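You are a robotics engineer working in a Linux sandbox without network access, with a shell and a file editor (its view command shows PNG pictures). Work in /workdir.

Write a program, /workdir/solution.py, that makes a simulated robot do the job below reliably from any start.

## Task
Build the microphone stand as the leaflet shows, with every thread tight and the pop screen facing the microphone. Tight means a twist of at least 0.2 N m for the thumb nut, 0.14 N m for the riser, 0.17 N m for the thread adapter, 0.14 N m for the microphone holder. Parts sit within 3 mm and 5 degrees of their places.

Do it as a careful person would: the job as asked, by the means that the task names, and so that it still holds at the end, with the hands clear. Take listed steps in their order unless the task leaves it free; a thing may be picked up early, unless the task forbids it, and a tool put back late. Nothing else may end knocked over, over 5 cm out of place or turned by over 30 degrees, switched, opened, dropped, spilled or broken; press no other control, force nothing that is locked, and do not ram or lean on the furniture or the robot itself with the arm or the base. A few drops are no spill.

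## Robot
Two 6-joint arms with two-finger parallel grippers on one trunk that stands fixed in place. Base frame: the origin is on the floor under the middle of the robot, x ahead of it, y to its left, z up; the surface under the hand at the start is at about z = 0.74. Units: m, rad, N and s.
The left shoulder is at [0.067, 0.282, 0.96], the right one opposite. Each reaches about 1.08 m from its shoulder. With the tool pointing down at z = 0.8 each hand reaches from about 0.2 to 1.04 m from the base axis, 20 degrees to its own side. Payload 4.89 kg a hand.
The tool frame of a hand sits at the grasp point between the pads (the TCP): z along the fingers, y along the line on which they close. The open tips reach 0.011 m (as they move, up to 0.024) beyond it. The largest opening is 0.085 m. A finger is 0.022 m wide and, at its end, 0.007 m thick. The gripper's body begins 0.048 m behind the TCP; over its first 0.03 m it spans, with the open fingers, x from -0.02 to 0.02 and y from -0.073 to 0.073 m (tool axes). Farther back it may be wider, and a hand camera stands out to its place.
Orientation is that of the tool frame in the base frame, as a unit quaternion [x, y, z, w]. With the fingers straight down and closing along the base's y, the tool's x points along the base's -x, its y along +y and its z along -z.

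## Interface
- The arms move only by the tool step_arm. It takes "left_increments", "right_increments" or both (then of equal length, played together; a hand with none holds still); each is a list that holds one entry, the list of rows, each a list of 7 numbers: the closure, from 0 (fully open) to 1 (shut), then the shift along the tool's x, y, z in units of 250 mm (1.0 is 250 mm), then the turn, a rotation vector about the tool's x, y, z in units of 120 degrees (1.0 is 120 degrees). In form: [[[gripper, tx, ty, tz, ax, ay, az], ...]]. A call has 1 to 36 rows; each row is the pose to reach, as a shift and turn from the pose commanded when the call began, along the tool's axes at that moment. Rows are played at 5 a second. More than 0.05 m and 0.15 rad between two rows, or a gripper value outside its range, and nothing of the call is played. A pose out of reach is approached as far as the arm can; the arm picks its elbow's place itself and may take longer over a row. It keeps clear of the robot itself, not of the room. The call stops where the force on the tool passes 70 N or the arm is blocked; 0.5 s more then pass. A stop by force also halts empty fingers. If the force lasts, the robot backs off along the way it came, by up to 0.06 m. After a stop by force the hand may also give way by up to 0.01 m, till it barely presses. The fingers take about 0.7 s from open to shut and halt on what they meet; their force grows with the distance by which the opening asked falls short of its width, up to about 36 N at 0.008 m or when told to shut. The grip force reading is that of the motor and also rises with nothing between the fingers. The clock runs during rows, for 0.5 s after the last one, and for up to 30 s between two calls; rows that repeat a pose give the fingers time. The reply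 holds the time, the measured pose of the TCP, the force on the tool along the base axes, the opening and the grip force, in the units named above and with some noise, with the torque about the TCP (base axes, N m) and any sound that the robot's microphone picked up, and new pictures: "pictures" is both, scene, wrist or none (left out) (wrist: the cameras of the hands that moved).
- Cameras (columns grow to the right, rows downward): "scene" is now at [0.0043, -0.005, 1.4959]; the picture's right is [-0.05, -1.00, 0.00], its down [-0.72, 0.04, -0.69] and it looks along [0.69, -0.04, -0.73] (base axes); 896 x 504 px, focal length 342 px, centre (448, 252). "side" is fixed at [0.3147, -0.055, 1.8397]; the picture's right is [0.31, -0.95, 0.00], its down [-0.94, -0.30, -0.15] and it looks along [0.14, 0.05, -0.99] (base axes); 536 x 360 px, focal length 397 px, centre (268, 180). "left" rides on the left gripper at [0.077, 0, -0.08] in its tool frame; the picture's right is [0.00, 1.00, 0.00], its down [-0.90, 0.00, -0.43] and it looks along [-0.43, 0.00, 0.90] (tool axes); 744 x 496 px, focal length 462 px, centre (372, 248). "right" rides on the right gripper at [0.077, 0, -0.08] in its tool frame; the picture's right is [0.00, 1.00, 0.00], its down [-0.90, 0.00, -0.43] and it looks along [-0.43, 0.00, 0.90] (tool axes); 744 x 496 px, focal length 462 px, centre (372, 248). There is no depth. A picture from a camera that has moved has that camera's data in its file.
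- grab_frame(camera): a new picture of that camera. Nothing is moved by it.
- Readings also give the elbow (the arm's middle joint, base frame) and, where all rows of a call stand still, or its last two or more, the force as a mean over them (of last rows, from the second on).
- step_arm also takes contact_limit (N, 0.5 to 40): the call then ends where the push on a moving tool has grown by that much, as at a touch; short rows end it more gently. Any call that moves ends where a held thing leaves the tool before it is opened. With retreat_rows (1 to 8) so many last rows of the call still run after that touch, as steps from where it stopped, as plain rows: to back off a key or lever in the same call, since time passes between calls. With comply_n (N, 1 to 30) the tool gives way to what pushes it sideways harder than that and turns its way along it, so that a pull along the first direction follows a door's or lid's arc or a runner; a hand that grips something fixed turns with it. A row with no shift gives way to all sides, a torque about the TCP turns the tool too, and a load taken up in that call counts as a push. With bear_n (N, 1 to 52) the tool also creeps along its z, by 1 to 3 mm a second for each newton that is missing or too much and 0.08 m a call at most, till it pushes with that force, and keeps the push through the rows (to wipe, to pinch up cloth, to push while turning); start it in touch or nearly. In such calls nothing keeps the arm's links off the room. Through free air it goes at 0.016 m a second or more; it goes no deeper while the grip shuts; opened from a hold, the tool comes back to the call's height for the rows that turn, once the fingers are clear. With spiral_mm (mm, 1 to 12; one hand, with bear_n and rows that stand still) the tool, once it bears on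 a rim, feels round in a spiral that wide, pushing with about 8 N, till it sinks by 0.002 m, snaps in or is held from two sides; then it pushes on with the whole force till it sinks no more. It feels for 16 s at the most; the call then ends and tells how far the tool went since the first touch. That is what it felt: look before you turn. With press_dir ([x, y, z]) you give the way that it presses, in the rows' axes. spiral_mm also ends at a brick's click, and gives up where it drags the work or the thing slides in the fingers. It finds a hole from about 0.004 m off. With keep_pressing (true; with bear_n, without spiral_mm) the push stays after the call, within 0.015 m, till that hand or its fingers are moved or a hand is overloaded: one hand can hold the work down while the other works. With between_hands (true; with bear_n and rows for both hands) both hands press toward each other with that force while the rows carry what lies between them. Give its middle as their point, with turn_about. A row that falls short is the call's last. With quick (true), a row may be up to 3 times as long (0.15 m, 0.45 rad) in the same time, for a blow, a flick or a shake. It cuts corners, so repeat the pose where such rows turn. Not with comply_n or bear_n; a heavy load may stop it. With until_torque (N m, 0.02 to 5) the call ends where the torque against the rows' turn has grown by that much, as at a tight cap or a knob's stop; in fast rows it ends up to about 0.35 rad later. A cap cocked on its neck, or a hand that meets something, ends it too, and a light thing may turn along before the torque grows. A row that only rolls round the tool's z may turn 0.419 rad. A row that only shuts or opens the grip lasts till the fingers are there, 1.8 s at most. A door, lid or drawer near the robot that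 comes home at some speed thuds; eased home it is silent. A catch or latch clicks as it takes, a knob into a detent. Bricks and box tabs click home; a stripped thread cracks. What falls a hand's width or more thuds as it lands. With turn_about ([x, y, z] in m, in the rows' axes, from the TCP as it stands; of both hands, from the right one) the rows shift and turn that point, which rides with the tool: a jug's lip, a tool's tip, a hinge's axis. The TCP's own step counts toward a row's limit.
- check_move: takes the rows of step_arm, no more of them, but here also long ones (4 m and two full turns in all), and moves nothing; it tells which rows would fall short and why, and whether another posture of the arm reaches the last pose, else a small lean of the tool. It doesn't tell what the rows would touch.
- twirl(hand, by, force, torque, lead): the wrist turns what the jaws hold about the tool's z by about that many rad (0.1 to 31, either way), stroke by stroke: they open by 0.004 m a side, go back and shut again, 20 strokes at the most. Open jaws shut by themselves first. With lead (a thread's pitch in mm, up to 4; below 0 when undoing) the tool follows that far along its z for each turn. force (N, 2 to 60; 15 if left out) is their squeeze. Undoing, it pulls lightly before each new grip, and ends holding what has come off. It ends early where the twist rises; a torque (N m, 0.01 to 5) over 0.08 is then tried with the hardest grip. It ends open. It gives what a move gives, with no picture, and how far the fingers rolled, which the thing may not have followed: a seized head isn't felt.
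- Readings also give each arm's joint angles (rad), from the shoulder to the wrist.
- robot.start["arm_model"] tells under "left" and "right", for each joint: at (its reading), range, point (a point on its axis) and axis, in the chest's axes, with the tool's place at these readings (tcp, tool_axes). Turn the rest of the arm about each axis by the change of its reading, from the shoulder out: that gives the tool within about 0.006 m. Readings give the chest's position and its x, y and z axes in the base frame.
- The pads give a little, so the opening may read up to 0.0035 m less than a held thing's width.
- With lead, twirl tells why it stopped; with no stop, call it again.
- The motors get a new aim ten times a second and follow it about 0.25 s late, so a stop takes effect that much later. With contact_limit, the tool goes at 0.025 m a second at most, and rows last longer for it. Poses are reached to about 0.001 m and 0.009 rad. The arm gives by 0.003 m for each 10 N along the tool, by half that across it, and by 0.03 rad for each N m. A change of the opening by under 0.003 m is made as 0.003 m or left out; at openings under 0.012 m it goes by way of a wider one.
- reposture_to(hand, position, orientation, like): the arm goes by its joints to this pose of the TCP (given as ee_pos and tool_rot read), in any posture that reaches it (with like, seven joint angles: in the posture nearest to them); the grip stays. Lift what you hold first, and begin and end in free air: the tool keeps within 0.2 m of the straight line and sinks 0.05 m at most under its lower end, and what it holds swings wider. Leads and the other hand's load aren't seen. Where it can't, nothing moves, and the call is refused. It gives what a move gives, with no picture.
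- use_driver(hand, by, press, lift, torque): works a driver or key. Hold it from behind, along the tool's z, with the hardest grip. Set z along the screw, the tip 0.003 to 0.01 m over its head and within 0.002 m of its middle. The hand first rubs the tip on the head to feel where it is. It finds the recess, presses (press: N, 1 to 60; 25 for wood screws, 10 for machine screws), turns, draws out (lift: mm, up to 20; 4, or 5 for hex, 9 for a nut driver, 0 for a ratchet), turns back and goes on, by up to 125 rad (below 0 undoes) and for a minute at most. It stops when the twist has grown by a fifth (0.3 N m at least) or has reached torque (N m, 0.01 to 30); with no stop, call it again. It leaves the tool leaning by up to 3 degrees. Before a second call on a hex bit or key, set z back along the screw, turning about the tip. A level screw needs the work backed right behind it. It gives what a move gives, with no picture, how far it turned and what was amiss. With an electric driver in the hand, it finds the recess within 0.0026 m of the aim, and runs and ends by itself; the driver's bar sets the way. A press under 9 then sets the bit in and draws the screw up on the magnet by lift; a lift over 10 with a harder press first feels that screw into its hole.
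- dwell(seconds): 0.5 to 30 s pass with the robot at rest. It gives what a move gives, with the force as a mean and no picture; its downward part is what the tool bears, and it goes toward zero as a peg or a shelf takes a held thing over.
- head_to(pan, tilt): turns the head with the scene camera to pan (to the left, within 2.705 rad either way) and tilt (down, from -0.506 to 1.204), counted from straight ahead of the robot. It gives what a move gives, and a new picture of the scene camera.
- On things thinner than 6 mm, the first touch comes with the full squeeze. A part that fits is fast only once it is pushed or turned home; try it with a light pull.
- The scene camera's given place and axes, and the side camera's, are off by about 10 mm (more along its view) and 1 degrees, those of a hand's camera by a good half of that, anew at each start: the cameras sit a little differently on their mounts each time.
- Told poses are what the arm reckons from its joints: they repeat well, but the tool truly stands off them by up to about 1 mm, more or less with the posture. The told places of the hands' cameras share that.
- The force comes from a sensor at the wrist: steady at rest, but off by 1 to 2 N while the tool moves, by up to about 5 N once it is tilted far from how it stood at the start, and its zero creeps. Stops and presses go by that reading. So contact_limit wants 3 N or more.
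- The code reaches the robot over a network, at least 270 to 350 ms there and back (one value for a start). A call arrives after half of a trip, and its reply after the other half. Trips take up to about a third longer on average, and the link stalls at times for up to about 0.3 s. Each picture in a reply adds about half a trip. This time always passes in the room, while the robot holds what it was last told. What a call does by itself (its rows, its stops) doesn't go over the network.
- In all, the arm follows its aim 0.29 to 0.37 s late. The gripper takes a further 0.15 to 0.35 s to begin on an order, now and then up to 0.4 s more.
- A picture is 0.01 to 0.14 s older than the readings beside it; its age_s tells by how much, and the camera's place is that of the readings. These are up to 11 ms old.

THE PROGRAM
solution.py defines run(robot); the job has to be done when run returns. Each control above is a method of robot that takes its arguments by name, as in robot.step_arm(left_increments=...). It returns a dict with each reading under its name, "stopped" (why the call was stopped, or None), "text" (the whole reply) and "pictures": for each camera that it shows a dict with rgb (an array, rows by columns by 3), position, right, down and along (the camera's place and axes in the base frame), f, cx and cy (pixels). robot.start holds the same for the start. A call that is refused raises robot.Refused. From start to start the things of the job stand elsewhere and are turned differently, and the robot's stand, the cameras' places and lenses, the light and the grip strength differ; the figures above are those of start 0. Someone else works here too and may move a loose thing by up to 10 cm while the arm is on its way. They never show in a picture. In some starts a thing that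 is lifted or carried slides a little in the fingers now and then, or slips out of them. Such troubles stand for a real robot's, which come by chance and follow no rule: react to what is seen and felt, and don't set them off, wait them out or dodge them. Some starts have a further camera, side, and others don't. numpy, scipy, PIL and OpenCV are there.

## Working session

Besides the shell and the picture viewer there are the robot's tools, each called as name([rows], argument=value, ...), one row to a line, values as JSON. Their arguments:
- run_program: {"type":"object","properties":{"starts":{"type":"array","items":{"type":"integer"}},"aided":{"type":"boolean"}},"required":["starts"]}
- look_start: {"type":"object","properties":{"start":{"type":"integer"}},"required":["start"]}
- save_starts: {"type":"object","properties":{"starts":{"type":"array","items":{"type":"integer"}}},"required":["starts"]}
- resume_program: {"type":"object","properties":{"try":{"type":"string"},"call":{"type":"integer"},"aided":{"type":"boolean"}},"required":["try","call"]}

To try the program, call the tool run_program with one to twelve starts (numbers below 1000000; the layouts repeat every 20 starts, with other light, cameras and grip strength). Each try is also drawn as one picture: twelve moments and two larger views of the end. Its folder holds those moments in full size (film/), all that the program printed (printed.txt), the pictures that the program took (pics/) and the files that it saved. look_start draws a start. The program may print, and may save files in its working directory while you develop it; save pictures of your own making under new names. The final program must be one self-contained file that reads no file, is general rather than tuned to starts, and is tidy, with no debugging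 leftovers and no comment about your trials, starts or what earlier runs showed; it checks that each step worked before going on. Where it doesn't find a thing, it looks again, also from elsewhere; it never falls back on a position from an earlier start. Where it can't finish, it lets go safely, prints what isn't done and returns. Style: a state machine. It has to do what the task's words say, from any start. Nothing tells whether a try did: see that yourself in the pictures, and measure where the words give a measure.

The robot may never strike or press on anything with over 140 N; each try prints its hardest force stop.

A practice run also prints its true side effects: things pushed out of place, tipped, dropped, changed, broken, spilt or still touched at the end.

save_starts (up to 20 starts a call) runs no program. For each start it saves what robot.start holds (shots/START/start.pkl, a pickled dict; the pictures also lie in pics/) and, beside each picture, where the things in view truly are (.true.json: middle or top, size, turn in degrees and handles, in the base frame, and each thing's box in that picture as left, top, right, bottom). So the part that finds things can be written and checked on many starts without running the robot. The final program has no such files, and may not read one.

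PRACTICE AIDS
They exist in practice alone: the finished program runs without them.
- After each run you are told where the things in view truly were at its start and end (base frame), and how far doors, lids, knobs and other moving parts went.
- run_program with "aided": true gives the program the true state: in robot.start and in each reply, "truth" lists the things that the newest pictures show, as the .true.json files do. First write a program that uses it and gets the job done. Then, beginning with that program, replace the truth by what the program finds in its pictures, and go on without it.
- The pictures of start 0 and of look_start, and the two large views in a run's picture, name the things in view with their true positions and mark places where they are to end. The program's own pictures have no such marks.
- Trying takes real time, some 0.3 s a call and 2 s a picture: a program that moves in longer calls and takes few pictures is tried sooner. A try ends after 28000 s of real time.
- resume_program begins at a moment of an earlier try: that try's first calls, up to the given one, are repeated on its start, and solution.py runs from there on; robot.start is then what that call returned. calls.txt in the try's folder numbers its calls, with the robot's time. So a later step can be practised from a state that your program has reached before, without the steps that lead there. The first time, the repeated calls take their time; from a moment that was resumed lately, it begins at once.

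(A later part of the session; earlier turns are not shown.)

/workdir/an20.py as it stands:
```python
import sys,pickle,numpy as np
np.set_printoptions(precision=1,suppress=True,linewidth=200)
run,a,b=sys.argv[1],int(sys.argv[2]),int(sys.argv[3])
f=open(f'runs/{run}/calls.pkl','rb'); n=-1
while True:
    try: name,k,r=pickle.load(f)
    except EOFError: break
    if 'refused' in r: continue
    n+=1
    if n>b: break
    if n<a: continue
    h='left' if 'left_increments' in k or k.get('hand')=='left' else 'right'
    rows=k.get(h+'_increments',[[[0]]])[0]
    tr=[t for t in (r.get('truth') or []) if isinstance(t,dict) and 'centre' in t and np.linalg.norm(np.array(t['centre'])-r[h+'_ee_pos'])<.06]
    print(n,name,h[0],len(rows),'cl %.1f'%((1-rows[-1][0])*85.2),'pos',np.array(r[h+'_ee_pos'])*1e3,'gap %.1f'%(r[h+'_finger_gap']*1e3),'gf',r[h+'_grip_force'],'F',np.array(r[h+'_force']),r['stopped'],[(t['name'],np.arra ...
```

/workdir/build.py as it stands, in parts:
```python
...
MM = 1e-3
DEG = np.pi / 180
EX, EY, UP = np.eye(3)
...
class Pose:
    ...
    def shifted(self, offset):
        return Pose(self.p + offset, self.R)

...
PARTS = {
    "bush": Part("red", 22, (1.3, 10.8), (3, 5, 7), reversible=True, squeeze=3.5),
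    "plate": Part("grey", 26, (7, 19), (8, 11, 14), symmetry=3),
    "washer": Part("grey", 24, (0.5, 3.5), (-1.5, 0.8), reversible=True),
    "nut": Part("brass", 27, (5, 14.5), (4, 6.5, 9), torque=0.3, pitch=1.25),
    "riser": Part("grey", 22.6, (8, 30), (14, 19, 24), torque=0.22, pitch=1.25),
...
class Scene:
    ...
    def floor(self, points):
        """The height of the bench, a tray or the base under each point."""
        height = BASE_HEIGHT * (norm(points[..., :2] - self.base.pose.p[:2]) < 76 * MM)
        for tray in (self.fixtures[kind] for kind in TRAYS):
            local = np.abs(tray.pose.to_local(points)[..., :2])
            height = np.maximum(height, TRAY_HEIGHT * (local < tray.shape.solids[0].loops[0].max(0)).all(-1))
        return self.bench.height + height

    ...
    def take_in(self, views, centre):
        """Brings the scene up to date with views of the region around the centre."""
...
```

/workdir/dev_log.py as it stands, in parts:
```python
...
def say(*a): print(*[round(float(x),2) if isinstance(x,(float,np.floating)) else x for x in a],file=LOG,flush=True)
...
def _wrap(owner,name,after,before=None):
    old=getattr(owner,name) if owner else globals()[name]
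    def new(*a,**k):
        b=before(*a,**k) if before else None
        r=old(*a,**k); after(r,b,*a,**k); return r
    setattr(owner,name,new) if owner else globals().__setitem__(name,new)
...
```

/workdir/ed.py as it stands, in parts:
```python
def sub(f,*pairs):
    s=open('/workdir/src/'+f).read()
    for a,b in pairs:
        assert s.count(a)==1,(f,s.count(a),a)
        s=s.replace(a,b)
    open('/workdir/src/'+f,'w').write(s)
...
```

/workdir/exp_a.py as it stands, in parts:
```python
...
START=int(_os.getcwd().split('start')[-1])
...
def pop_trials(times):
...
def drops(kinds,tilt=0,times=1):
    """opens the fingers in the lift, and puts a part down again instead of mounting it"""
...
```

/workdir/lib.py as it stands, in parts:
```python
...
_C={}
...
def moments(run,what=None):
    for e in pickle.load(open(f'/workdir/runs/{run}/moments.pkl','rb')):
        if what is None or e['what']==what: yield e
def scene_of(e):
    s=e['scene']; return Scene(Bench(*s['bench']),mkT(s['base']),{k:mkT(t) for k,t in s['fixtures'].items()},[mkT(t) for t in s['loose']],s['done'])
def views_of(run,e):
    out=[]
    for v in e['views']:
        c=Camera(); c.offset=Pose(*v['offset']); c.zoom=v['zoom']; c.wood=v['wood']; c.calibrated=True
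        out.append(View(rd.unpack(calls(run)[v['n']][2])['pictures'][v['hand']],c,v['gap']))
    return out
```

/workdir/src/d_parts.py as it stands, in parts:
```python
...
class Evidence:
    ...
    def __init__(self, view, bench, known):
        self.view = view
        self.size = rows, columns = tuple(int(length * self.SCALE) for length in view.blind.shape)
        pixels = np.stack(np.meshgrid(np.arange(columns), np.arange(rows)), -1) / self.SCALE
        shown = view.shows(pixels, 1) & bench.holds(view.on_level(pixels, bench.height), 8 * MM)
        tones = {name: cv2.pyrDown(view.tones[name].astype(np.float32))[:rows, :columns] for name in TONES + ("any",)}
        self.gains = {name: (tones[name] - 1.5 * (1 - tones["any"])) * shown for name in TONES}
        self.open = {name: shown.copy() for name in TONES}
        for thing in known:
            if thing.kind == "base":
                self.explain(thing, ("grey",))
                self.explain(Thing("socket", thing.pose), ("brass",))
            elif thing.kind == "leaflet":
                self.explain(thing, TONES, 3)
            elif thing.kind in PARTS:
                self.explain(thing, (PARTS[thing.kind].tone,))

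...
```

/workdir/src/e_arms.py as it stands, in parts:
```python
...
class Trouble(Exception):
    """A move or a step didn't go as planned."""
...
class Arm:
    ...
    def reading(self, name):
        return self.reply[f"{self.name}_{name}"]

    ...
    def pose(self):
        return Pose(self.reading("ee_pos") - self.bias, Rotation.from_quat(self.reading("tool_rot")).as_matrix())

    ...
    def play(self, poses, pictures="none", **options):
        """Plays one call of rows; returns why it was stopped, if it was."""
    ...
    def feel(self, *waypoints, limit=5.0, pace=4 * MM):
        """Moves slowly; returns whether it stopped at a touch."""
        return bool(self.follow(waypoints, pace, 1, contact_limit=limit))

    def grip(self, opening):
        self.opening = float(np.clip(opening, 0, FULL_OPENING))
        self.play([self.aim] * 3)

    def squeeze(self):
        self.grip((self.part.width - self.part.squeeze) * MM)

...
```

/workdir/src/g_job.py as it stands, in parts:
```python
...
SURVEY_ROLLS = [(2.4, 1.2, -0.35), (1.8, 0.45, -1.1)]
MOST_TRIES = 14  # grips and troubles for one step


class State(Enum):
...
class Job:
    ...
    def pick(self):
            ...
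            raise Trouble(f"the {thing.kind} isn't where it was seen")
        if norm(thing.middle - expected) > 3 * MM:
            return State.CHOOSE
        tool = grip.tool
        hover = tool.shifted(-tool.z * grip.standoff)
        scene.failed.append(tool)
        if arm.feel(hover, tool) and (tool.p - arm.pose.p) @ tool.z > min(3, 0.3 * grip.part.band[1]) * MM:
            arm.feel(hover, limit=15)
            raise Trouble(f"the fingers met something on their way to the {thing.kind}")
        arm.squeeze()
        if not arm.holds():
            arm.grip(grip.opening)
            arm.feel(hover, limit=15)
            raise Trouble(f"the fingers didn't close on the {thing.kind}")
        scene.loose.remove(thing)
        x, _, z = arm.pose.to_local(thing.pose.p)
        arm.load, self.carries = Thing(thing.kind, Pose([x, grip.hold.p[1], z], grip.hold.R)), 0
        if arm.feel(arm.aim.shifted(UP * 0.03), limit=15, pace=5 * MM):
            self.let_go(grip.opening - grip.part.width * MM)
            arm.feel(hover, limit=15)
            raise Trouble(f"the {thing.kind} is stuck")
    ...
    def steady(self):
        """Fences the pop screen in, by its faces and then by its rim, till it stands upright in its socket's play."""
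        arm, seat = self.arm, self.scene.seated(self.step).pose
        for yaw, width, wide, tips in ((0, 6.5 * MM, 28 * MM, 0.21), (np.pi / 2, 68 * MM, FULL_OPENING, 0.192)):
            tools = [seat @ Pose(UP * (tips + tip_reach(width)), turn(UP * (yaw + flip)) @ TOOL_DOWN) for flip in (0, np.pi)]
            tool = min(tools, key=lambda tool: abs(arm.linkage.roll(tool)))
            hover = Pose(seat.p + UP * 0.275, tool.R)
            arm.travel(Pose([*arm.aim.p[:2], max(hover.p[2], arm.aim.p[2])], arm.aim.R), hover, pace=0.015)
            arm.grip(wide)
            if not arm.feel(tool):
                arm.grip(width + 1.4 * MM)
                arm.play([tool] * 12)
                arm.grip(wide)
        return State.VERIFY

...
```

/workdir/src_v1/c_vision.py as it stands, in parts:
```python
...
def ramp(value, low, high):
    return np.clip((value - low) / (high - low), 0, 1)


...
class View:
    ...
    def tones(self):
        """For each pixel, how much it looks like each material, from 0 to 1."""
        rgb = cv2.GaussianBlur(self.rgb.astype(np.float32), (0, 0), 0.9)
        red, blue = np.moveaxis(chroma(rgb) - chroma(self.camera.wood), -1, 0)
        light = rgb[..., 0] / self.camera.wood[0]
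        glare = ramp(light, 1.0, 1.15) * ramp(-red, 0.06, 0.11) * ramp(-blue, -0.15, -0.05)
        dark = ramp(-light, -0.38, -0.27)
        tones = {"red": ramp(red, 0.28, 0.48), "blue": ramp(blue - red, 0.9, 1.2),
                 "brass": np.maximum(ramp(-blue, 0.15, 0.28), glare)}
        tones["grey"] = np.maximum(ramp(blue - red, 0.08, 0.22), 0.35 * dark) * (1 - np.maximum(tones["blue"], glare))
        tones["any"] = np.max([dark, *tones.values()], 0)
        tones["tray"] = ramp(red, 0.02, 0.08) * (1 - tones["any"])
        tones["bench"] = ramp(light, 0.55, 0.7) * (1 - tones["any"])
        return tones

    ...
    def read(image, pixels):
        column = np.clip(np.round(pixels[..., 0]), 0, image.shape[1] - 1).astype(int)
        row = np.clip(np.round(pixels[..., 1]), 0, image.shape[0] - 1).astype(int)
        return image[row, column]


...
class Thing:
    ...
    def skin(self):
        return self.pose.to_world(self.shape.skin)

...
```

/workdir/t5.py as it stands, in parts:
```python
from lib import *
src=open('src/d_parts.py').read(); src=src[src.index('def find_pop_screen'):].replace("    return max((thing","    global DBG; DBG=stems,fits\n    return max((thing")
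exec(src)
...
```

```bash
cd /workdir && cp -r src src_v2 && cat ed.py && python3 - <<'EOF'
from ed import *
sub('src/g_job.py',
("""            raise Trouble(f"the fingers met something on their way to the {thing.kind}")
        arm.squeeze()
""","""            raise Trouble(f"the fingers met something on their way to the {thing.kind}")
        if thing.skin[:, 2].max() < scene.floor(thing.middle) + 7 * MM:
            arm.touch_down()
        arm.squeeze()
"""),
("""                arm.grip(width + 1.4 * MM)
                arm.play([tool] * 12)
                arm.grip(wide)
""","""                arm.grip(width + FENCE_PLAY)
                arm.play([tool] * 12)
            arm.feel(hover)
"""),
("MOST_TRIES = 14  # grips and troubles for one step\n","MOST_TRIES = 14  # grips and troubles for one step\nFENCE_PLAY = 2.8 * MM\n"))
sub('src/e_arms.py',
("""    def grip(self, opening):
""","""    def touch_down(self):
        \"\"\"Rests the finger tips lightly on the floor just below them, or they would ride over a flat part.\"\"\"
        if self.feel(self.aim.shifted(-UP * 4 * MM), limit=4, pace=1.5 * MM):
            self.play([self.aim.shifted(-UP * 0.7 * MM)] * 2)

    def grip(self, opening):
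"""))
sub('src/c_vision.py',
("""        tones["tray"] =""","""        tones["floor"] = ramp(light, 0.36, 0.6) * (1 - tones["any"])
        tones["tray"] ="""))
sub('src/d_parts.py',
("""TONES + ("any",)}""","""TONES + ("floor",)}"""),
("""1.5 * (1 - tones["any"]))""","""1.5 * tones["floor"])"""))
EOF
cat > exp_1.py <<'EOF'
import dataclasses
if START in (4,6,10,13,1):
    if START in (6,13): PARTS['washer']=dataclasses.replace(PARTS['washer'],squeeze=3.5)
    drops(['washer'],30,6)
elif START in (2,): drops(['collar'],30,5)
elif START in (3,): drops(['riser'],30,5)
else:
    FENCE_PLAY={17:2.8,0:2.0,7:3.6,9:2.8,11:2.0}[START]*MM; pop_trials(8)
EOF
cat >> dev_log.py <<'EOF'
_wrap(Arm,'touch_down',lambda r,b,self:say('   down',(self.pose.p-b.p)*1e3,np.array(self.reading('force'))),lambda self:self.pose)
EOF
cat > t9.py <<'EOF'
"""survey regression: python3 t9.py SRC out.pkl runs..."""
import sys,glob,pickle,lib
from lib import *
exec(compile(''.join(open(f).read() for f in sorted(glob.glob(f'/workdir/{sys.argv[1]}/*.py'))),'b','exec'),lib.__dict__)
out={}
for run in sys.argv[3:]:
    for e in moments(run,'take_in'):
        vs=lib.views_of(run,e); sc=lib.scene_of(e); c=e['centre']
        sc.loose=[t for t in sc.loose if np.abs(t.middle-c)[:2].max()>.2 or t.kind=='pop screen']; old=list(sc.loose); t0=time.time()
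        sc.take_in(vs,c)
        out[run,e['n']]=[(t.kind,t.standing,t.pose.tilt/DEG,t.middle,t.match) for t in sc.loose if t not in old and t.kind!='pop screen'],time.time()-t0
    lib._C.clear(); pickle.dump(out,open(sys.argv[2],'wb'))
EOF
./mk.sh dev_log.py exp_a.py exp_1.py
R="014_start3 011_start0 011_start11 011_start17 011_start3 012_start0 012_start11 012_start17 012_start2 012_start3 012_start5 012_start7 012_start9"
export OMP_NUM_THREADS=1 OPENBLAS_NUM_THREADS=1
nohup nice python3 t9.py src_v2 old.pkl $R > o1.txt 2>&1 &
nohup nice python3 t9.py src new.pkl $R > o2.txt 2>&1 &
sleep 20; cat o1.txt o2.txt
```

```text
def sub(f,*pairs):
    s=open('/workdir/src/'+f).read()
    for a,b in pairs:
        assert s.count(a)==1,(f,s.count(a),a)
        s=s.replace(a,b)
    open('/workdir/src/'+f,'w').write(s)
def between(f,a,b,new):
    s=open('/workdir/src/'+f).read()
    assert s.count(a)==1,(f,s.count(a),a)
    i=s.index(a); j=s.index(b,i+1) if b else len(s)
    open('/workdir/src/'+f,'w').write(s[:i]+new+s[j:])
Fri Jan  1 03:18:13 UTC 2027Traceback (most recent call last):
  File "<stdin>", line 2, in <module>
  File "/workdir/ed.py", line 2, in sub
    s=open('/workdir/src/'+f).read()
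      ~~~~^^^^^^^^^^^^^^^^^^^
FileNotFoundError: [Errno 2] No such file or directory: '/workdir/src/src/g_job.py'
```

```bash
cd /workdir && pkill -f t9.py; python3 - <<'EOF'
from ed import *
sub('g_job.py',
("""            raise Trouble(f"the fingers met something on their way to the {thing.kind}")
        arm.squeeze()
""","""            raise Trouble(f"the fingers met something on their way to the {thing.kind}")
        if thing.skin[:, 2].max() < scene.floor(thing.middle) + 7 * MM:
            arm.touch_down()
        arm.squeeze()
"""),
("""                arm.grip(width + 1.4 * MM)
                arm.play([tool] * 12)
                arm.grip(wide)
""","""                arm.grip(width + FENCE_PLAY)
                arm.play([tool] * 12)
            arm.feel(hover)
"""),
("MOST_TRIES = 14  # grips and troubles for one step\n","MOST_TRIES = 14  # grips and troubles for one step\nFENCE_PLAY = 2.8 * MM\n"))
sub('e_arms.py',
("""    def grip(self, opening):
""","""    def touch_down(self):
        \"\"\"Rests the finger tips lightly on the floor just below them, or they would ride over a flat part.\"\"\"
        if self.feel(self.aim.shifted(-UP * 4 * MM), limit=4, pace=1.5 * MM):
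            self.play([self.aim.shifted(-UP * 0.7 * MM)] * 2)

    def grip(self, opening):
"""))
sub('c_vision.py',
("""        tones["tray"] =""","""        tones["floor"] = ramp(light, 0.36, 0.6) * (1 - tones["any"])
        tones["tray"] ="""))
sub('d_parts.py',
("""TONES + ("any",)}""","""TONES + ("floor",)}"""),
("""1.5 * (1 - tones["any"]))""","""1.5 * tones["floor"])"""))
EOF
./mk.sh dev_log.py exp_a.py exp_1.py
R="014_start3 011_start0 011_start11 011_start17 011_start3 012_start0 012_start11 012_start17 012_start2 012_start3 012_start5 012_start7 012_start9"
export OMP_NUM_THREADS=1 OPENBLAS_NUM_THREADS=1
nohup nice python3 t9.py src_v2 old.pkl $R > o1.txt 2>&1 &
nohup nice python3 t9.py src new.pkl $R > o2.txt 2>&1 &
sleep 20; cat o1.txt o2.txt; diff -r src src_v2 | wc -l
```

```text
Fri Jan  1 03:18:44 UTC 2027
31
```

run_program(starts=[4,6,10,13,1,2,3,17,0,7,9,11], aided=true)

```text
start 4: the program ran to its end; ended at 499 s after 122 calls; force stops 0; side effects: none; picture: runs/015_start4/film.png
truly, at the start (base frame, m): stand base middle [0.645, -0.023, 0.771], turned 105.0 degrees; three-armed plate middle [0.811, 0.2, 0.763], turned -79.0 degrees; rubber bush middle [0.639, 0.339, 0.755], turned -100.0 degrees; rubber bush middle [0.659, 0.388, 0.746], turned 73.0 degrees; load washer middle [0.61, 0.255, 0.758], turned -90.0 degrees; rubber bush middle [0.704, 0.304, 0.755], turned -55.0 degrees; rubber bush middle [0.649, 0.175, 0.755], turned -126.0 degrees; load washer middle [0.665, 0.255, 0.758], turned -90.0 degrees; rubber bush middle [0.72, 0.135, 0.755], turned -90.0 degrees; rubber bush middle [0.72, 0.19, 0.755], turned -90.0 degrees; load washer middle [0.72, 0.255, 0.758], turned -90.0 degrees; blue collar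 middle [0.628, -0.286, 0.758], turned -92.0 degrees; grey microphone middle [0.597, -0.368, 0.798], turned -122.0 degrees; blue windscreen middle [0.663, -0.362, 0.771], turned 91.0 degrees; pop screen middle [0.809, -0.263, 0.865], turned -92.0 degrees; thumb nut middle [0.6, 0.203, 0.756], turned -99.0 degrees
truly, at the end (base frame, m): stand base middle [0.645, -0.023, 0.771], turned 105.0 degrees; three-armed plate middle [0.811, 0.2, 0.763], turned -79.0 degrees; rubber bush middle [0.639, 0.34, 0.755], turned -100.0 degrees; rubber bush middle [0.659, 0.388, 0.746], turned 73.0 degrees; load washer middle [0.634, 0.095, 0.748], turned -50.0 degrees; rubber bush middle [0.704, 0.305, 0.755], turned -55.0 degrees; rubber bush middle [0.649, 0.176, 0.755], turned -126.0 degrees; load washer middle [0.665, 0.256, 0.758], turned -90.0 degrees; rubber bush middle [0.72, 0.136, 0.755], turned -90.0 degrees; rubber bush middle [0.72, 0.191, 0.755], turned -90.0 degrees; load washer middle [0.72, 0.256, 0.758], turned -90.0 degrees; blue collar middle [0.628, -0.286, 0.758], turned -92.0 degrees; grey microphone middle [0.597, -0.368, 0.798], turned -122.0 degrees; blue windscreen middle [0.663, -0.362, 0.771], turned 91.0 degrees; pop screen middle [0.809, -0.263, 0.865], turned -92.0 degrees; thumb nut middle [0.6, 0.204, 0.756], turned -99.0 degrees
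mount: dropped
mount: dropped
mount: dropped
pick: the fingers didn't close on the washer
pick: the fingers didn't close on the washer
pick: the fingers didn't close on the washer
pick: the fingers didn't close on the washer
not mounted: washer, bush, bush, bush, plate, bush, bush, bush, washer, washer, nut, nut, nut, riser, collar, adapter, holder, microphone, windscreen, pop screen

start 6: the program ran to its end; ended at 520 s after 131 calls; force stops 0; side effects: none; picture: runs/015_start6/film.png
truly, at the start (base frame, m): stand base middle [0.657, -0.034, 0.771], turned -101.0 degrees; three-armed plate middle [0.798, 0.23, 0.77], turned -90.0 degrees; rubber bush middle [0.734, 0.144, 0.755], turned -19.0 degrees; rubber bush middle [0.61, 0.19, 0.755], turned -90.0 degrees; load washer middle [0.61, 0.255, 0.758], turned -90.0 degrees; rubber bush middle [0.665, 0.135, 0.755], turned -90.0 degrees; rubber bush middle [0.762, 0.33, 0.755], turned 21.0 degrees; load washer middle [0.665, 0.255, 0.758], turned -90.0 degrees; rubber bush middle [0.676, 0.18, 0.755], turned 58.0 degrees; rubber bush middle [0.72, 0.19, 0.755], turned -90.0 degrees; load washer middle [0.72, 0.255, 0.758], turned -90.0 degrees; blue collar middle [0.617, -0.301, 0.758], turned -87.0 degrees; grey microphone middle [0.668, -0.384, 0.798], turned 144.0 degrees; blue windscreen middle [0.777, -0.368, 0.771], turned 144.0 degrees; pop screen middle [0.796, -0.261, 0.865], turned -87.0 degrees; thumb nut middle [0.642, 0.382, 0.747], turned -84.0 degrees
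truly, at the end (base frame, m): stand base middle [0.657, -0.034, 0.771], turned -101.0 degrees; three-armed plate middle [0.971, 0.382, 0.754], turned -30.0 degrees; rubber bush middle [0.734, 0.144, 0.755], turned -19.0 degrees; rubber bush middle [0.61, 0.19, 0.755], turned -90.0 degrees; load washer middle [0.61, 0.255, 0.758], turned -90.0 degrees; rubber bush middle [0.665, 0.135, 0.755], turned -90.0 degrees; rubber bush middle [0.762, 0.33, 0.755], turned 21.0 degrees; load washer middle [0.751, 0.179, 0.758], turned -47.0 degrees; rubber bush middle [0.677, 0.179, 0.755], turned 51.0 degrees; rubber bush middle [0.72, 0.19, 0.755], turned -90.0 degrees; load washer middle [0.72, 0.255, 0.758], turned -90.0 degrees; blue collar middle [0.617, -0.301, 0.758], turned -87.0 degrees; grey microphone middle [0.668, -0.384, 0.798], turned 144.0 degrees; blue windscreen middle [0.777, -0.368, 0.771], turned 144.0 degrees; pop screen middle [0.796, -0.261, 0.865], turned -87.0 degrees; thumb nut middle [0.642, 0.382, 0.747], turned -84.0 degrees
mount: dropped
mount: dropped
pick: the fingers didn't close on the bush
mount: dropped
pick: the fingers didn't close on the washer
not mounted: washer, bush, bush, bush, plate, bush, bush, bush, washer, washer, nut, nut, nut, riser, collar, adapter, holder, microphone, windscreen, pop screen

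start 10: the program ran to its end; ended at 479 s after 125 calls; force stops 0; side effects: none; picture: runs/015_start10/film.png
truly, at the start (base frame, m): stand base middle [0.561, -0.035, 0.771], turned 125.0 degrees; three-armed plate middle [0.698, 0.23, 0.77], turned -90.0 degrees; rubber bush middle [0.503, 0.155, 0.755], turned -171.0 degrees; rubber bush middle [0.582, 0.195, 0.755], turned -102.0 degrees; load washer middle [0.51, 0.255, 0.758], turned -90.0 degrees; rubber bush middle [0.565, 0.135, 0.755], turned -90.0 degrees; rubber bush middle [0.673, 0.14, 0.755], turned -163.0 degrees; load washer middle [0.565, 0.255, 0.758], turned -90.0 degrees; rubber bush middle [0.62, 0.135, 0.755], turned -90.0 degrees; rubber bush middle [0.551, 0.325, 0.755], turned -178.0 degrees; load washer middle [0.62, 0.255, 0.758], turned -90.0 degrees; blue collar middle [0.513, -0.306, 0.758], turned -86.0 degrees; grey microphone middle [0.67, -0.362, 0.798], turned 101.0 degrees; blue windscreen middle [0.59, -0.394, 0.771], turned 39.0 degrees; pop screen middle [0.69, -0.263, 0.865], turned -86.0 degrees; thumb nut middle [0.554, 0.372, 0.749], turned 72.0 degrees
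truly, at the end (base frame, m): stand base middle [0.561, -0.035, 0.771], turned 125.0 degrees; three-armed plate middle [0.699, 0.23, 0.77], turned -90.0 degrees; rubber bush middle [0.503, 0.155, 0.755], turned -171.0 degrees; rubber bush middle [0.582, 0.195, 0.755], turned -102.0 degrees; load washer middle [0.51, 0.255, 0.758], turned -90.0 degrees; rubber bush middle [0.565, 0.135, 0.755], turned -90.0 degrees; rubber bush middle [0.673, 0.14, 0.755], turned -163.0 degrees; load washer middle [0.565, 0.255, 0.758], turned -90.0 degrees; rubber bush middle [0.62, 0.135, 0.755], turned -90.0 degrees; rubber bush middle [0.551, 0.325, 0.755], turned -178.0 degrees; load washer middle [0.613, 0.175, 0.751], turned -89.0 degrees; blue collar middle [0.513, -0.306, 0.758], turned -86.0 degrees; grey microphone middle [0.67, -0.362, 0.798], turned 101.0 degrees; blue windscreen middle [0.59, -0.394, 0.771], turned 39.0 degrees; pop screen middle [0.69, -0.263, 0.865], turned -86.0 degrees; thumb nut middle [0.554, 0.372, 0.749], turned 72.0 degrees
mount: dropped
pick: the washer has slipped out of the fingers
pick: the fingers didn't close on the washer
pick: the fingers didn't close on the washer
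pick: the fingers didn't close on the washer
pick: the fingers didn't close on the washer
pick: the fingers didn't close on the washer
not mounted: washer, bush, bush, bush, plate, bush, bush, bush, washer, washer, nut, nut, nut, riser, collar, adapter, holder, microphone, windscreen, pop screen

start 13: the program ran to its end; ended at 54 s after 22 calls; force stops 0; side effects: none; picture: runs/015_start13/film.png
truly, at the start (base frame, m): stand base middle [0.711, 0.016, 0.771], turned 98.0 degrees; three-armed plate middle [0.749, 0.28, 0.77], turned -90.0 degrees; rubber bush middle [0.711, 0.37, 0.755], turned 177.0 degrees; rubber bush middle [0.654, 0.432, 0.746], turned 73.0 degrees; load washer middle [0.56, 0.305, 0.758], turned -90.0 degrees; rubber bush middle [0.561, 0.185, 0.755], turned -18.0 degrees; rubber bush middle [0.696, 0.439, 0.746], turned 178.0 degrees; load washer middle [0.615, 0.305, 0.758], turned -90.0 degrees; rubber bush middle [0.723, 0.18, 0.755], turned 166.0 degrees; rubber bush middle [0.67, 0.24, 0.755], turned -90.0 degrees; load washer middle [0.67, 0.305, 0.758], turned -90.0 degrees; blue collar middle [0.574, -0.245, 0.758], turned -91.0 degrees; grey microphone middle [0.64, -0.294, 0.798], turned 161.0 degrees; blue windscreen middle [0.73, -0.323, 0.771], turned 64.0 degrees; pop screen middle [0.754, -0.219, 0.865], turned -91.0 degrees; thumb nut middle [0.61, 0.422, 0.749], turned 25.0 degrees
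truly, at the end (base frame, m): stand base middle [0.711, 0.016, 0.771], turned 98.0 degrees; three-armed plate middle [0.749, 0.28, 0.77], turned -90.0 degrees; rubber bush middle [0.711, 0.37, 0.755], turned 177.0 degrees; rubber bush middle [0.654, 0.432, 0.746], turned 73.0 degrees; load washer middle [0.56, 0.305, 0.758], turned -90.0 degrees; rubber bush middle [0.561, 0.185, 0.755], turned -18.0 degrees; rubber bush middle [0.696, 0.439, 0.746], turned 178.0 degrees; load washer middle [0.615, 0.305, 0.758], turned -90.0 degrees; rubber bush middle [0.723, 0.18, 0.755], turned 166.0 degrees; rubber bush middle [0.67, 0.24, 0.755], turned -90.0 degrees; load washer middle [0.67, 0.305, 0.758], turned -90.0 degrees; blue collar middle [0.574, -0.245, 0.758], turned -91.0 degrees; grey microphone middle [0.64, -0.294, 0.798], turned 161.0 degrees; blue windscreen middle [0.73, -0.323, 0.771], turned 64.0 degrees; pop screen middle [0.754, -0.219, 0.865], turned -91.0 degrees; thumb nut middle [0.61, 0.422, 0.749], turned 25.0 degrees
set_up: the left camera can't be calibrated on the base
set_up: the left arm fell short of its goal
set_up: the left arm fell short of its goal
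set_up: the left arm fell short of its goal
set_up: the left arm fell short of its goal
set_up: the left arm fell short of its goal
set_up: the left arm fell short of its goal
set_up: the left arm fell short of its goal
set_up: the left arm fell short of its goal
set_up: the left arm fell short of its goal
set_up: the left arm fell short of its goal
set_up: the left arm fell short of its goal
set_up: the left arm fell short of its goal
set_up: the left arm fell short of its goal
finish: the left arm fell short of its goal
not mounted: washer, bush, bush, bush, plate, bush, bush, bush, washer, washer, nut, nut, nut, riser, collar, adapter, holder, microphone, windscreen, pop screen

start 1: the program ran to its end; ended at 637 s after 169 calls; force stops 0; side effects: none; picture: runs/015_start1/film.png
truly, at the start (base frame, m): stand base middle [0.708, -0.034, 0.771], turned -162.0 degrees; three-armed plate middle [0.807, 0.261, 0.766], turned 177.0 degrees; rubber bush middle [0.558, 0.134, 0.755], turned -90.0 degrees; rubber bush middle [0.671, 0.204, 0.755], turned 88.0 degrees; load washer middle [0.558, 0.254, 0.758], turned -90.0 degrees; rubber bush middle [0.63, 0.195, 0.755], turned 51.0 degrees; rubber bush middle [0.701, 0.317, 0.755], turned -121.0 degrees; load washer middle [0.613, 0.254, 0.758], turned -90.0 degrees; rubber bush middle [0.691, 0.389, 0.746], turned -73.0 degrees; rubber bush middle [0.72, 0.134, 0.755], turned -136.0 degrees; load washer middle [0.668, 0.254, 0.758], turned -90.0 degrees; blue collar middle [0.57, -0.28, 0.758], turned -90.0 degrees; grey microphone middle [0.645, -0.28, 0.798], turned -90.0 degrees; blue windscreen middle [0.601, -0.373, 0.771], turned -130.0 degrees; pop screen middle [0.75,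 -0.25, 0.865], turned -90.0 degrees; thumb nut middle [0.559, 0.175, 0.757], turned -162.0 degrees
truly, at the end (base frame, m): stand base middle [0.708, -0.034, 0.771], turned -162.0 degrees; three-armed plate middle [0.807, 0.261, 0.766], turned 177.0 degrees; rubber bush middle [0.558, 0.134, 0.755], turned -90.0 degrees; rubber bush middle [0.552, 0.023, 0.746], turned -2.0 degrees; load washer middle [0.658, 0.013, 0.762], turned -6.0 degrees; rubber bush middle [0.63, 0.195, 0.755], turned 51.0 degrees; rubber bush middle [0.701, 0.317, 0.755], turned -121.0 degrees; load washer middle [0.613, 0.254, 0.758], turned -90.0 degrees; rubber bush middle [0.691, 0.389, 0.746], turned -73.0 degrees; rubber bush middle [0.72, 0.134, 0.755], turned -136.0 degrees; load washer middle [0.668, 0.254, 0.758], turned -90.0 degrees; blue collar middle [0.57, -0.28, 0.758], turned -90.0 degrees; grey microphone middle [0.645, -0.28, 0.798], turned -90.0 degrees; blue windscreen middle [0.601, -0.373, 0.771], turned -130.0 degrees; pop screen middle [0.75, -0.25, 0.865], turned -90.0 degrees; thumb nut middle [0.62, 0.152, 0.756], turned -160.0 degrees
mount: dropped
mount: dropped
mount: dropped
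mount: dropped
mount: dropped
mount: dropped
not mounted: washer, bush, bush, bush, plate, bush, bush, bush, washer, washer, nut, nut, nut, riser, collar, adapter, holder, microphone, windscreen, pop screen

start 2: the program ran to its end; ended at 550 s after 143 calls; force stops 0; side effects: none; picture: runs/015_start2/film.png
truly, at the start (base frame, m): stand base middle [0.635, -0.029, 0.771], turned 97.0 degrees; three-armed plate middle [0.714, 0.206, 0.768], turned -79.0 degrees; rubber bush middle [0.51, 0.135, 0.755], turned -90.0 degrees; rubber bush middle [0.506, 0.368, 0.751], turned 99.0 degrees; load washer middle [0.51, 0.255, 0.758], turned -90.0 degrees; rubber bush middle [0.55, 0.158, 0.755], turned -34.0 degrees; rubber bush middle [0.609, 0.297, 0.755], turned 153.0 degrees; load washer middle [0.565, 0.255, 0.758], turned -90.0 degrees; rubber bush middle [0.62, 0.135, 0.755], turned -90.0 degrees; rubber bush middle [0.554, 0.329, 0.755], turned -56.0 degrees; load washer middle [0.62, 0.255, 0.758], turned -90.0 degrees; blue collar middle [0.527, -0.293, 0.758], turned -88.0 degrees; grey microphone middle [0.602, -0.291, 0.798], turned -88.0 degrees; blue windscreen middle [0.577, -0.375, 0.771], turned -55.0 degrees; pop screen middle [0.706, -0.257, 0.865], turned -88.0 degrees; thumb nut middle [0.58, 0.39, 0.747], turned -36.0 degrees
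truly, at the end (base frame, m): stand base middle [0.635, -0.029, 0.771], turned 97.0 degrees; three-armed plate middle [0.714, 0.206, 0.768], turned -79.0 degrees; rubber bush middle [0.51, 0.135, 0.755], turned -90.0 degrees; rubber bush middle [0.506, 0.368, 0.751], turned 99.0 degrees; load washer middle [0.51, 0.255, 0.758], turned -90.0 degrees; rubber bush middle [0.55, 0.158, 0.755], turned -34.0 degrees; rubber bush middle [0.609, 0.297, 0.755], turned 153.0 degrees; load washer middle [0.565, 0.255, 0.758], turned -90.0 degrees; rubber bush middle [0.62, 0.135, 0.755], turned -90.0 degrees; rubber bush middle [0.554, 0.329, 0.755], turned -56.0 degrees; load washer middle [0.62, 0.255, 0.758], turned -90.0 degrees; blue collar middle [0.507, -0.108, 0.742], turned -149.0 degrees; grey microphone middle [0.602, -0.291, 0.798], turned -88.0 degrees; blue windscreen middle [0.577, -0.375, 0.771], turned -55.0 degrees; pop screen middle [0.706, -0.257, 0.865], turned -88.0 degrees; thumb nut middle [0.58, 0.39, 0.747], turned -36.0 degrees
mount: dropped
mount: dropped
mount: dropped
mount: dropped
mount: dropped
not mounted: collar, bush, bush, bush, plate, bush, bush, bush, washer, washer, washer, nut, nut, nut, riser, adapter, holder, microphone, windscreen, pop screen

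start 3: the program ran to its end; ended at 778 s after 181 calls; force stops 0; side effects: none; picture: runs/015_start3/film.png
truly, at the start (base frame, m): stand base middle [0.59, 0.056, 0.771], turned 83.0 degrees; three-armed plate middle [0.636, 0.241, 0.763], turned 66.0 degrees; rubber bush middle [0.46, 0.235, 0.755], turned -90.0 degrees; rubber bush middle [0.46, 0.29, 0.755], turned -90.0 degrees; load washer middle [0.46, 0.355, 0.758], turned -90.0 degrees; rubber bush middle [0.515, 0.235, 0.755], turned -90.0 degrees; rubber bush middle [0.521, 0.309, 0.755], turned 18.0 degrees; load washer middle [0.515, 0.355, 0.758], turned -90.0 degrees; rubber bush middle [0.643, 0.453, 0.755], turned -93.0 degrees; rubber bush middle [0.454, 0.487, 0.746], turned -91.0 degrees; load washer middle [0.57, 0.355, 0.758], turned -90.0 degrees; blue collar middle [0.47, -0.18, 0.758], turned -90.0 degrees; grey microphone middle [0.479, -0.271, 0.798], turned -98.0 degrees; blue windscreen middle [0.569, -0.28, 0.771], turned 88.0 degrees; pop screen middle [0.65, -0.15, 0.865], turned -90.0 degrees; thumb nut middle [0.526, 0.407, 0.756], turned -54.0 degrees
truly, at the end (base frame, m): stand base middle [0.59, 0.056, 0.771], turned 83.0 degrees; three-armed plate middle [0.636, 0.241, 0.763], turned 66.0 degrees; rubber bush middle [0.46, 0.235, 0.755], turned -90.0 degrees; rubber bush middle [0.46, 0.29, 0.755], turned -90.0 degrees; load washer middle [0.46, 0.355, 0.758], turned -90.0 degrees; rubber bush middle [0.515, 0.235, 0.755], turned -90.0 degrees; rubber bush middle [0.521, 0.309, 0.755], turned 18.0 degrees; load washer middle [0.515, 0.355, 0.758], turned -90.0 degrees; rubber bush middle [0.643, 0.453, 0.755], turned -93.0 degrees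; rubber bush middle [0.454, 0.487, 0.746], turned -91.0 degrees; load washer middle [0.57, 0.355, 0.758], turned -90.0 degrees; blue collar middle [0.47, -0.18, 0.758], turned -90.0 degrees; grey microphone middle [0.479, -0.271, 0.798], turned -98.0 degrees; blue windscreen middle [0.569, -0.28, 0.771], turned 88.0 degrees; pop screen middle [0.65, -0.15, 0.865], turned -90.0 degrees; thumb nut middle [0.526, 0.407, 0.756], turned -54.0 degrees
mount: dropped
mount: dropped
mount: dropped
mount: dropped
not mounted: riser, bush, bush, bush, plate, bush, bush, bush, washer, washer, washer, nut, nut, nut, collar, adapter, holder, microphone, windscreen, pop screen

start 17: the program ran to its end; ended at 924 s after 263 calls; force stops 0; side effects: none; picture: runs/015_start17/film.png
truly, at the start (base frame, m): stand base middle [0.434, -0.02, 0.771], turned 18.0 degrees; three-armed plate middle [0.617, 0.128, 0.763], turned -10.0 degrees; rubber bush middle [0.416, 0.156, 0.755], turned -10.0 degrees; rubber bush middle [0.577, 0.283, 0.755], turned 136.0 degrees; load washer middle [0.41, 0.255, 0.758], turned -90.0 degrees; rubber bush middle [0.441, 0.39, 0.746], turned -159.0 degrees; rubber bush middle [0.465, 0.19, 0.755], turned -90.0 degrees; load washer middle [0.465, 0.255, 0.758], turned -90.0 degrees; rubber bush middle [0.427, 0.196, 0.755], turned -117.0 degrees; rubber bush middle [0.505, 0.176, 0.755], turned -34.0 degrees; load washer middle [0.52, 0.255, 0.758], turned -90.0 degrees; blue collar middle [0.426, -0.292, 0.758], turned -84.0 degrees; grey microphone middle [0.519, -0.355, 0.798], turned -160.0 degrees; blue windscreen middle [0.452, -0.393, 0.771], turned -64.0 degrees; pop screen middle [0.601, -0.242, 0.865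], turned -84.0 degrees; thumb nut middle [0.499, 0.131, 0.756], turned -166.0 degrees
truly, at the end (base frame, m): stand base middle [0.434, -0.02, 0.771], turned 18.0 degrees; three-armed plate middle [0.617, 0.128, 0.763], turned -10.0 degrees; rubber bush middle [0.416, 0.156, 0.755], turned -10.0 degrees; rubber bush middle [0.577, 0.283, 0.755], turned 136.0 degrees; load washer middle [0.41, 0.255, 0.758], turned -90.0 degrees; rubber bush middle [0.441, 0.39, 0.746], turned -159.0 degrees; rubber bush middle [0.465, 0.19, 0.755], turned -90.0 degrees; load washer middle [0.465, 0.255, 0.758], turned -90.0 degrees; rubber bush middle [0.427, 0.196, 0.755], turned -117.0 degrees; rubber bush middle [0.505, 0.176, 0.755], turned -34.0 degrees; load washer middle [0.52, 0.255, 0.758], turned -90.0 degrees; blue collar middle [0.426, -0.292, 0.758], turned -84.0 degrees; grey microphone middle [0.519, -0.355, 0.798], turned -160.0 degrees; blue windscreen middle [0.452, -0.393, 0.771], turned -64.0 degrees; pop screen middle [0.452, -0.077, 0.876], turned 18.0 degrees; thumb nut middle [0.499, 0.131, 0.756], turned -166.0 degrees
the stand is built

start 0: the program ran to its end; ended at 923 s after 260 calls; force stops 0; side effects: none; picture: runs/015_start0/film.png
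truly, at the start (base frame, m): stand base middle [0.563, -0.035, 0.771], turned -10.0 degrees; three-armed plate middle [0.712, 0.166, 0.763], turned 179.0 degrees; rubber bush middle [0.581, 0.205, 0.755], turned -2.0 degrees; rubber bush middle [0.592, 0.316, 0.755], turned 163.0 degrees; load washer middle [0.51, 0.255, 0.758], turned -90.0 degrees; rubber bush middle [0.603, 0.136, 0.755], turned 28.0 degrees; rubber bush middle [0.561, 0.164, 0.755], turned -166.0 degrees; load washer middle [0.565, 0.255, 0.758], turned -90.0 degrees; rubber bush middle [0.666, 0.244, 0.755], turned 80.0 degrees; rubber bush middle [0.526, 0.371, 0.75], turned -173.0 degrees; load washer middle [0.62, 0.255, 0.758], turned -90.0 degrees; blue collar middle [0.518, -0.279, 0.758], turned -90.0 degrees; grey microphone middle [0.502, -0.379, 0.798], turned 1.0 degrees; blue windscreen middle [0.721, -0.333, 0.771], turned -173.0 degrees; pop screen middle [0.698, -0.25, 0.865], turned -90.0 degrees; thumb nut middle [0.675, 0.316, 0.756], turned -91.0 degrees
truly, at the end (base frame, m): stand base middle [0.563, -0.035, 0.771], turned -10.0 degrees; three-armed plate middle [0.712, 0.166, 0.763], turned 179.0 degrees; rubber bush middle [0.581, 0.205, 0.755], turned -2.0 degrees; rubber bush middle [0.592, 0.316, 0.755], turned 163.0 degrees; load washer middle [0.51, 0.255, 0.758], turned -90.0 degrees; rubber bush middle [0.603, 0.136, 0.755], turned 28.0 degrees; rubber bush middle [0.561, 0.164, 0.755], turned -166.0 degrees; load washer middle [0.565, 0.255, 0.758], turned -90.0 degrees; rubber bush middle [0.666, 0.244, 0.755], turned 80.0 degrees; rubber bush middle [0.526, 0.371, 0.75], turned -173.0 degrees; load washer middle [0.62, 0.255, 0.758], turned -90.0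 degrees; blue collar middle [0.518, -0.279, 0.758], turned -90.0 degrees; grey microphone middle [0.502, -0.379, 0.798], turned 1.0 degrees; blue windscreen middle [0.721, -0.333, 0.771], turned -173.0 degrees; pop screen middle [0.553, -0.094, 0.876], turned -10.0 degrees; thumb nut middle [0.675, 0.316, 0.756], turned -91.0 degrees
the stand is built

start 7: the program ran to its end; ended at 702 s after 202 calls; force stops 0; side effects: none; picture: runs/015_start7/film.png
truly, at the start (base frame, m): stand base middle [0.572, -0.049, 0.771], turned -19.0 degrees; three-armed plate middle [0.626, 0.203, 0.763], turned -77.0 degrees; rubber bush middle [0.41, 0.135, 0.755], turned -90.0 degrees; rubber bush middle [0.41, 0.19, 0.755], turned -90.0 degrees; load washer middle [0.41, 0.255, 0.758], turned -90.0 degrees; rubber bush middle [0.577, 0.326, 0.755], turned -99.0 degrees; rubber bush middle [0.504, 0.213, 0.755], turned -81.0 degrees; load washer middle [0.465, 0.255, 0.758], turned -90.0 degrees; rubber bush middle [0.52, 0.135, 0.755], turned -90.0 degrees; rubber bush middle [0.448, 0.309, 0.755], turned -145.0 degrees; load washer middle [0.52, 0.255, 0.758], turned -90.0 degrees; blue collar middle [0.411, -0.294, 0.758], turned -91.0 degrees; grey microphone middle [0.539, -0.328, 0.798], turned -32.0 degrees; blue windscreen middle [0.459, -0.385, 0.771], turned -125.0 degrees; pop screen middle [0.591, -0.268, 0.865], turned -91.0 degrees; thumb nut middle [0.41, 0.376, 0.747], turned 153.0 degrees
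truly, at the end (base frame, m): stand base middle [0.572, -0.049, 0.771], turned -19.0 degrees; three-armed plate middle [0.626, 0.203, 0.763], turned -77.0 degrees; rubber bush middle [0.41, 0.135, 0.755], turned -90.0 degrees; rubber bush middle [0.41, 0.19, 0.755], turned -90.0 degrees; load washer middle [0.41, 0.255, 0.758], turned -90.0 degrees; rubber bush middle [0.577, 0.326, 0.755], turned -99.0 degrees; rubber bush middle [0.504, 0.213, 0.755], turned -81.0 degrees; load washer middle [0.465, 0.255, 0.758], turned -90.0 degrees; rubber bush middle [0.52, 0.135, 0.755], turned -90.0 degrees; rubber bush middle [0.448, 0.309, 0.755], turned -145.0 degrees; load washer middle [0.52, 0.255, 0.758], turned -90.0 degrees; blue collar middle [0.411, -0.294, 0.758], turned -91.0 degrees; grey microphone middle [0.539, -0.328, 0.798], turned -32.0 degrees; blue windscreen middle [0.459, -0.385, 0.771], turned -125.0 degrees; pop screen middle [0.552, -0.106, 0.876], turned -19.0 degrees; thumb nut middle [0.41, 0.376, 0.747], turned 153.0 degrees
the stand is built

start 9: the program ran to its end; ended at 1060 s after 299 calls; force stops 0; side effects: none; picture: runs/015_start9/film.png
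truly, at the start (base frame, m): stand base middle [0.721, -0.031, 0.771], turned 17.0 degrees; three-armed plate middle [0.898, 0.23, 0.77], turned -90.0 degrees; rubber bush middle [0.874, 0.386, 0.746], turned -169.0 degrees; rubber bush middle [0.75, 0.152, 0.755], turned -25.0 degrees; load washer middle [0.71, 0.255, 0.758], turned -90.0 degrees; rubber bush middle [0.877, 0.324, 0.755], turned 89.0 degrees; rubber bush middle [0.753, 0.202, 0.755], turned -56.0 degrees; load washer middle [0.765, 0.255, 0.758], turned -90.0 degrees; rubber bush middle [0.863, 0.134, 0.755], turned 126.0 degrees; rubber bush middle [0.815, 0.211, 0.755], turned 88.0 degrees; load washer middle [0.82, 0.255, 0.758], turned -90.0 degrees; blue collar middle [0.72, -0.28, 0.758], turned -90.0 degrees; grey microphone middle [0.795, -0.28, 0.798], turned -90.0 degrees; blue windscreen middle [0.912, -0.349, 0.771], turned -81.0 degrees; pop screen middle [0.9, -0.25, 0.865], turned -90.0 degrees; thumb nut middle [0.8, 0.383, 0.747], turned 144.0 degrees
truly, at the end (base frame, m): stand base middle [0.721, -0.031, 0.771], turned 17.0 degrees; three-armed plate middle [0.898, 0.23, 0.77], turned -90.0 degrees; rubber bush middle [0.874, 0.386, 0.746], turned -169.0 degrees; rubber bush middle [0.75, 0.152, 0.755], turned -25.0 degrees; load washer middle [0.71, 0.255, 0.758], turned -90.0 degrees; rubber bush middle [0.877, 0.324, 0.755], turned 89.0 degrees; rubber bush middle [0.753, 0.202, 0.755], turned -56.0 degrees; load washer middle [0.765, 0.255, 0.758], turned -90.0 degrees; rubber bush middle [0.863, 0.134, 0.755], turned 126.0 degrees; rubber bush middle [0.815, 0.211, 0.755], turned 88.0 degrees; load washer middle [0.82, 0.255, 0.758], turned -90.0 degrees; blue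 collar middle [0.72, -0.28, 0.758], turned -90.0 degrees; grey microphone middle [0.795, -0.28, 0.798], turned -90.0 degrees; blue windscreen middle [0.912, -0.349, 0.771], turned -81.0 degrees; pop screen middle [0.738, -0.089, 0.876], turned -163.0 degrees; thumb nut middle [0.8, 0.383, 0.747], turned 144.0 degrees
the stand is built

start 11: the program ran to its end; ended at 989 s after 282 calls; force stops 0; side effects: none; picture: runs/015_start11/film.png
truly, at the start (base frame, m): stand base middle [0.695, -0.012, 0.771], turned -7.0 degrees; three-armed plate middle [0.803, 0.274, 0.763], turned 93.0 degrees; rubber bush middle [0.56, 0.135, 0.755], turned -90.0 degrees; rubber bush middle [0.702, 0.137, 0.755], turned -79.0 degrees; load washer middle [0.56, 0.255, 0.758], turned -90.0 degrees; rubber bush middle [0.641, 0.324, 0.755], turned 141.0 degrees; rubber bush middle [0.687, 0.204, 0.755], turned -176.0 degrees; load washer middle [0.615, 0.255, 0.758], turned -90.0 degrees; rubber bush middle [0.572, 0.386, 0.746], turned -44.0 degrees; rubber bush middle [0.654, 0.146, 0.755], turned -85.0 degrees; load washer middle [0.67, 0.255, 0.758], turned -90.0 degrees; blue collar middle [0.577, -0.276, 0.758], turned -92.0 degrees; grey microphone middle [0.748, -0.326, 0.798], turned -85.0 degrees; blue windscreen middle [0.686, -0.402, 0.768], turned 68.0 degrees; pop screen middle [0.758, -0.252, 0.865], turned -92.0 degrees; thumb nut middle [0.56, 0.32, 0.756], turned -90.0 degrees
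truly, at the end (base frame, m): stand base middle [0.695, -0.012, 0.771], turned -7.0 degrees; three-armed plate middle [0.803, 0.274, 0.763], turned 93.0 degrees; rubber bush middle [0.56, 0.135, 0.755], turned -90.0 degrees; rubber bush middle [0.702, 0.137, 0.755], turned -79.0 degrees; load washer middle [0.56, 0.255, 0.758], turned -90.0 degrees; rubber bush middle [0.641, 0.324, 0.755], turned 141.0 degrees; rubber bush middle [0.687, 0.204, 0.755], turned -176.0 degrees; load washer middle [0.615, 0.255, 0.758], turned -90.0 degrees; rubber bush middle [0.572, 0.386, 0.746], turned -44.0 degrees; rubber bush middle [0.654, 0.146, 0.755], turned -85.0 degrees; load washer middle [0.67, 0.255, 0.758], turned -90.0 degrees; blue collar middle [0.577, -0.276, 0.758], turned -92.0 degrees; grey microphone middle [0.748, -0.326, 0.798], turned -85.0 degrees; blue windscreen middle [0.686, -0.402, 0.768], turned 68.0 degrees; pop screen middle [0.687, -0.072, 0.876], turned -7.0 degrees; thumb nut middle [0.56, 0.32, 0.756], turned -90.0 degrees
the stand is built
```

```bash
cd /workdir && head -20 runs/015_start13/log.txt | cut -c1-330; python3 an20.py 015_start13 0 12 | cut -c1-150; for s in 17 0 7 9 11; do echo "== $s"; grep -E 'STEADY|lean \[|LEAN|MOUNT' runs/015_start$s/log.txt | awk '/MOUNT/{printf "\nM";next} /STEADY/{printf " S";next} /LEAN/{printf " => tilt %s", $NF; next} {printf "(%s)", $NF}'; echo; done
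```

```text
#0 t0 SET_UP l  
   note #5 left hand out of reach, approached as far as the arm can: row 20 (row 20: joint 3 at its end (1 is at the shoulder); short by 0.005 m and 0.0 rad)
   calibrate None [0. 0. 0.]
!! #8 TROUBLE in set_up: the left camera can't be calibrated on the base
#8 t34 RECOVER l  
#8 t34 SET_UP l  
   note #9 left hand out of reach, approached as far as the arm can: row 4 (row 4: joint 3 at its end (1 is at the shoulder); short by 0.034 m and 0.0 rad)
!! #9 TROUBLE in set_up: the left arm fell short of its goal
#9 t36 RECOVER l  try 2
#9 t36 SET_UP l  try 2
   note #10 left hand out of reach, approached as far as the arm can: row 1 (row 1: joint 3 at its end (1 is at the shoulder); short by 0.009 m and 0.0 rad)
!! #10 TROUBLE in set_up: the left arm fell short of its goal
#10 t37 RECOVER l  try 3
#10 t37 SET_UP l  try 3
   note #11 left hand out of reach, approached as far as the arm can: row 1 (row 1: joint 3 at its end (1 is at the shoulder); short by 0.011 m and 0.0 rad)
!! #11 TROUBLE in set_up: the left arm fell short of its goal
#11 t39 RECOVER l  try 4
#11 t39 SET_UP l  try 4
   note #12 left hand out of reach, approached as far as the arm can: row 1 (row 1: joint 3 at its end (1 is at the shoulder); short by 0.01 m and 0.0 rad)
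!! #12 TROUBLE in set_up: the left arm fell short of its goal
0 start r 1 cl 85.2 pos [ 529.2 -185.9 1044.7] gap 85.2 gf 0.0 F [0. 0. 0.] None []
1 step_arm l 16 cl 85.2 pos [ 399.9  280.3 1199.6] gap 85.2 gf 0.1 F [ 0.7  0.7 -0.2] None []
2 step_arm l 6 cl 85.2 pos [ 299.6  320.8 1200.1] gap 85.2 gf 0.1 F [0.1 0.2 0. ] None []
3 step_arm r 12 cl 85.2 pos [ 399.9 -280.1 1199.8] gap 85.2 gf 0.0 F [ 0.7  0.1 -0.3] None []
4 step_arm r 6 cl 85.2 pos [ 299.8 -320.2 1200.5] gap 85.2 gf 0.1 F [ 0.6  0.  -0.3] None []
5 step_arm l 22 cl 85.2 pos [ 864.7  136.3 1059.6] gap 85.2 gf 0.0 F [-1.   1.6  0.6] None []
6 step_arm l 21 cl 85.2 pos [900.2 146.  890.2] gap 85.6 gf 0.0 F [-1.   1.4  2.2] None []
7 step_arm l 21 cl 85.2 pos [890.2 136.8 869.1] gap 85.2 gf 0.1 F [0.  0.3 0. ] None []
8 step_arm l 21 cl 85.2 pos [901.2 126.  889.7] gap 85.2 gf 0.0 F [-0.1  0.   0.4] None []
9 step_arm l 29 cl 85.2 pos [900.6 127.  960.6] gap 85.2 gf 0.0 F [ 0.6  0.4 -0.8] None []
10 step_arm l 27 cl 85.2 pos [899.1 126.8 968.9] gap 85.2 gf 0.1 F [-0.6 -0.1 -0.2] None []
11 step_arm l 26 cl 85.2 pos [897.5 128.  978.2] gap 85.2 gf 0.0 F [0.1 0.6 0.3] None []
12 step_arm l 26 cl 85.2 pos [896.  128.5 986.8] gap 85.2 gf 0.1 F [-0.1 -0.4  0.1] None []
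== 17

M(2) S(2)(2) S(2) S(0) => tilt 0
M(2) S(0) => tilt 0
M(0) => tilt 0
M(0) => tilt 0
M(0) => tilt 0
M(2) S(0) => tilt 0
M(2) S(0) => tilt 0
M(3) S(1) S(2) S(0) => tilt 0
M(3) S(0)
== 0

M(1) S(0) => tilt 0
M(2) S(0) => tilt 0
M(0) => tilt 0
M(3) S(0) => tilt 0
M(2) S(1) S(2) S(2) S(2) => tilt 2
M(0) => tilt 0
M(0) S(0) => tilt 0
M(2) S(0) => tilt 0
M(0)
== 7

M(2) S(0) => tilt 0
M(2) S(0) => tilt 0
M(0) => tilt 0
M(0) => tilt 0
M(0) => tilt 0
M(0) => tilt 0
M(2) S(0) => tilt 0
M(2) S(0) => tilt 0
M(2) S(0)
== 9

M(2) S(0) => tilt 0
M(2) S(0) => tilt 0
M(3) S(0) => tilt 0
M(0) => tilt 0
M(2) S(0) => tilt 0
M(2) S(2) S(0) => tilt 0
M(0) => tilt 0
M(2) S(0) => tilt 0
M(2) S(0)
== 11

M(1) S(2) S(0) => tilt 0
M(2) S(2)(2) S(0) => tilt 0
M(0) => tilt 0
M(2) S(1) S(0) => tilt 0
M(2) S(2)(2) S(2) S(0) => tilt 0
M(0) => tilt 0
M(0) => tilt 0
M(2) S(0) => tilt 0
M(2) S(0)
```

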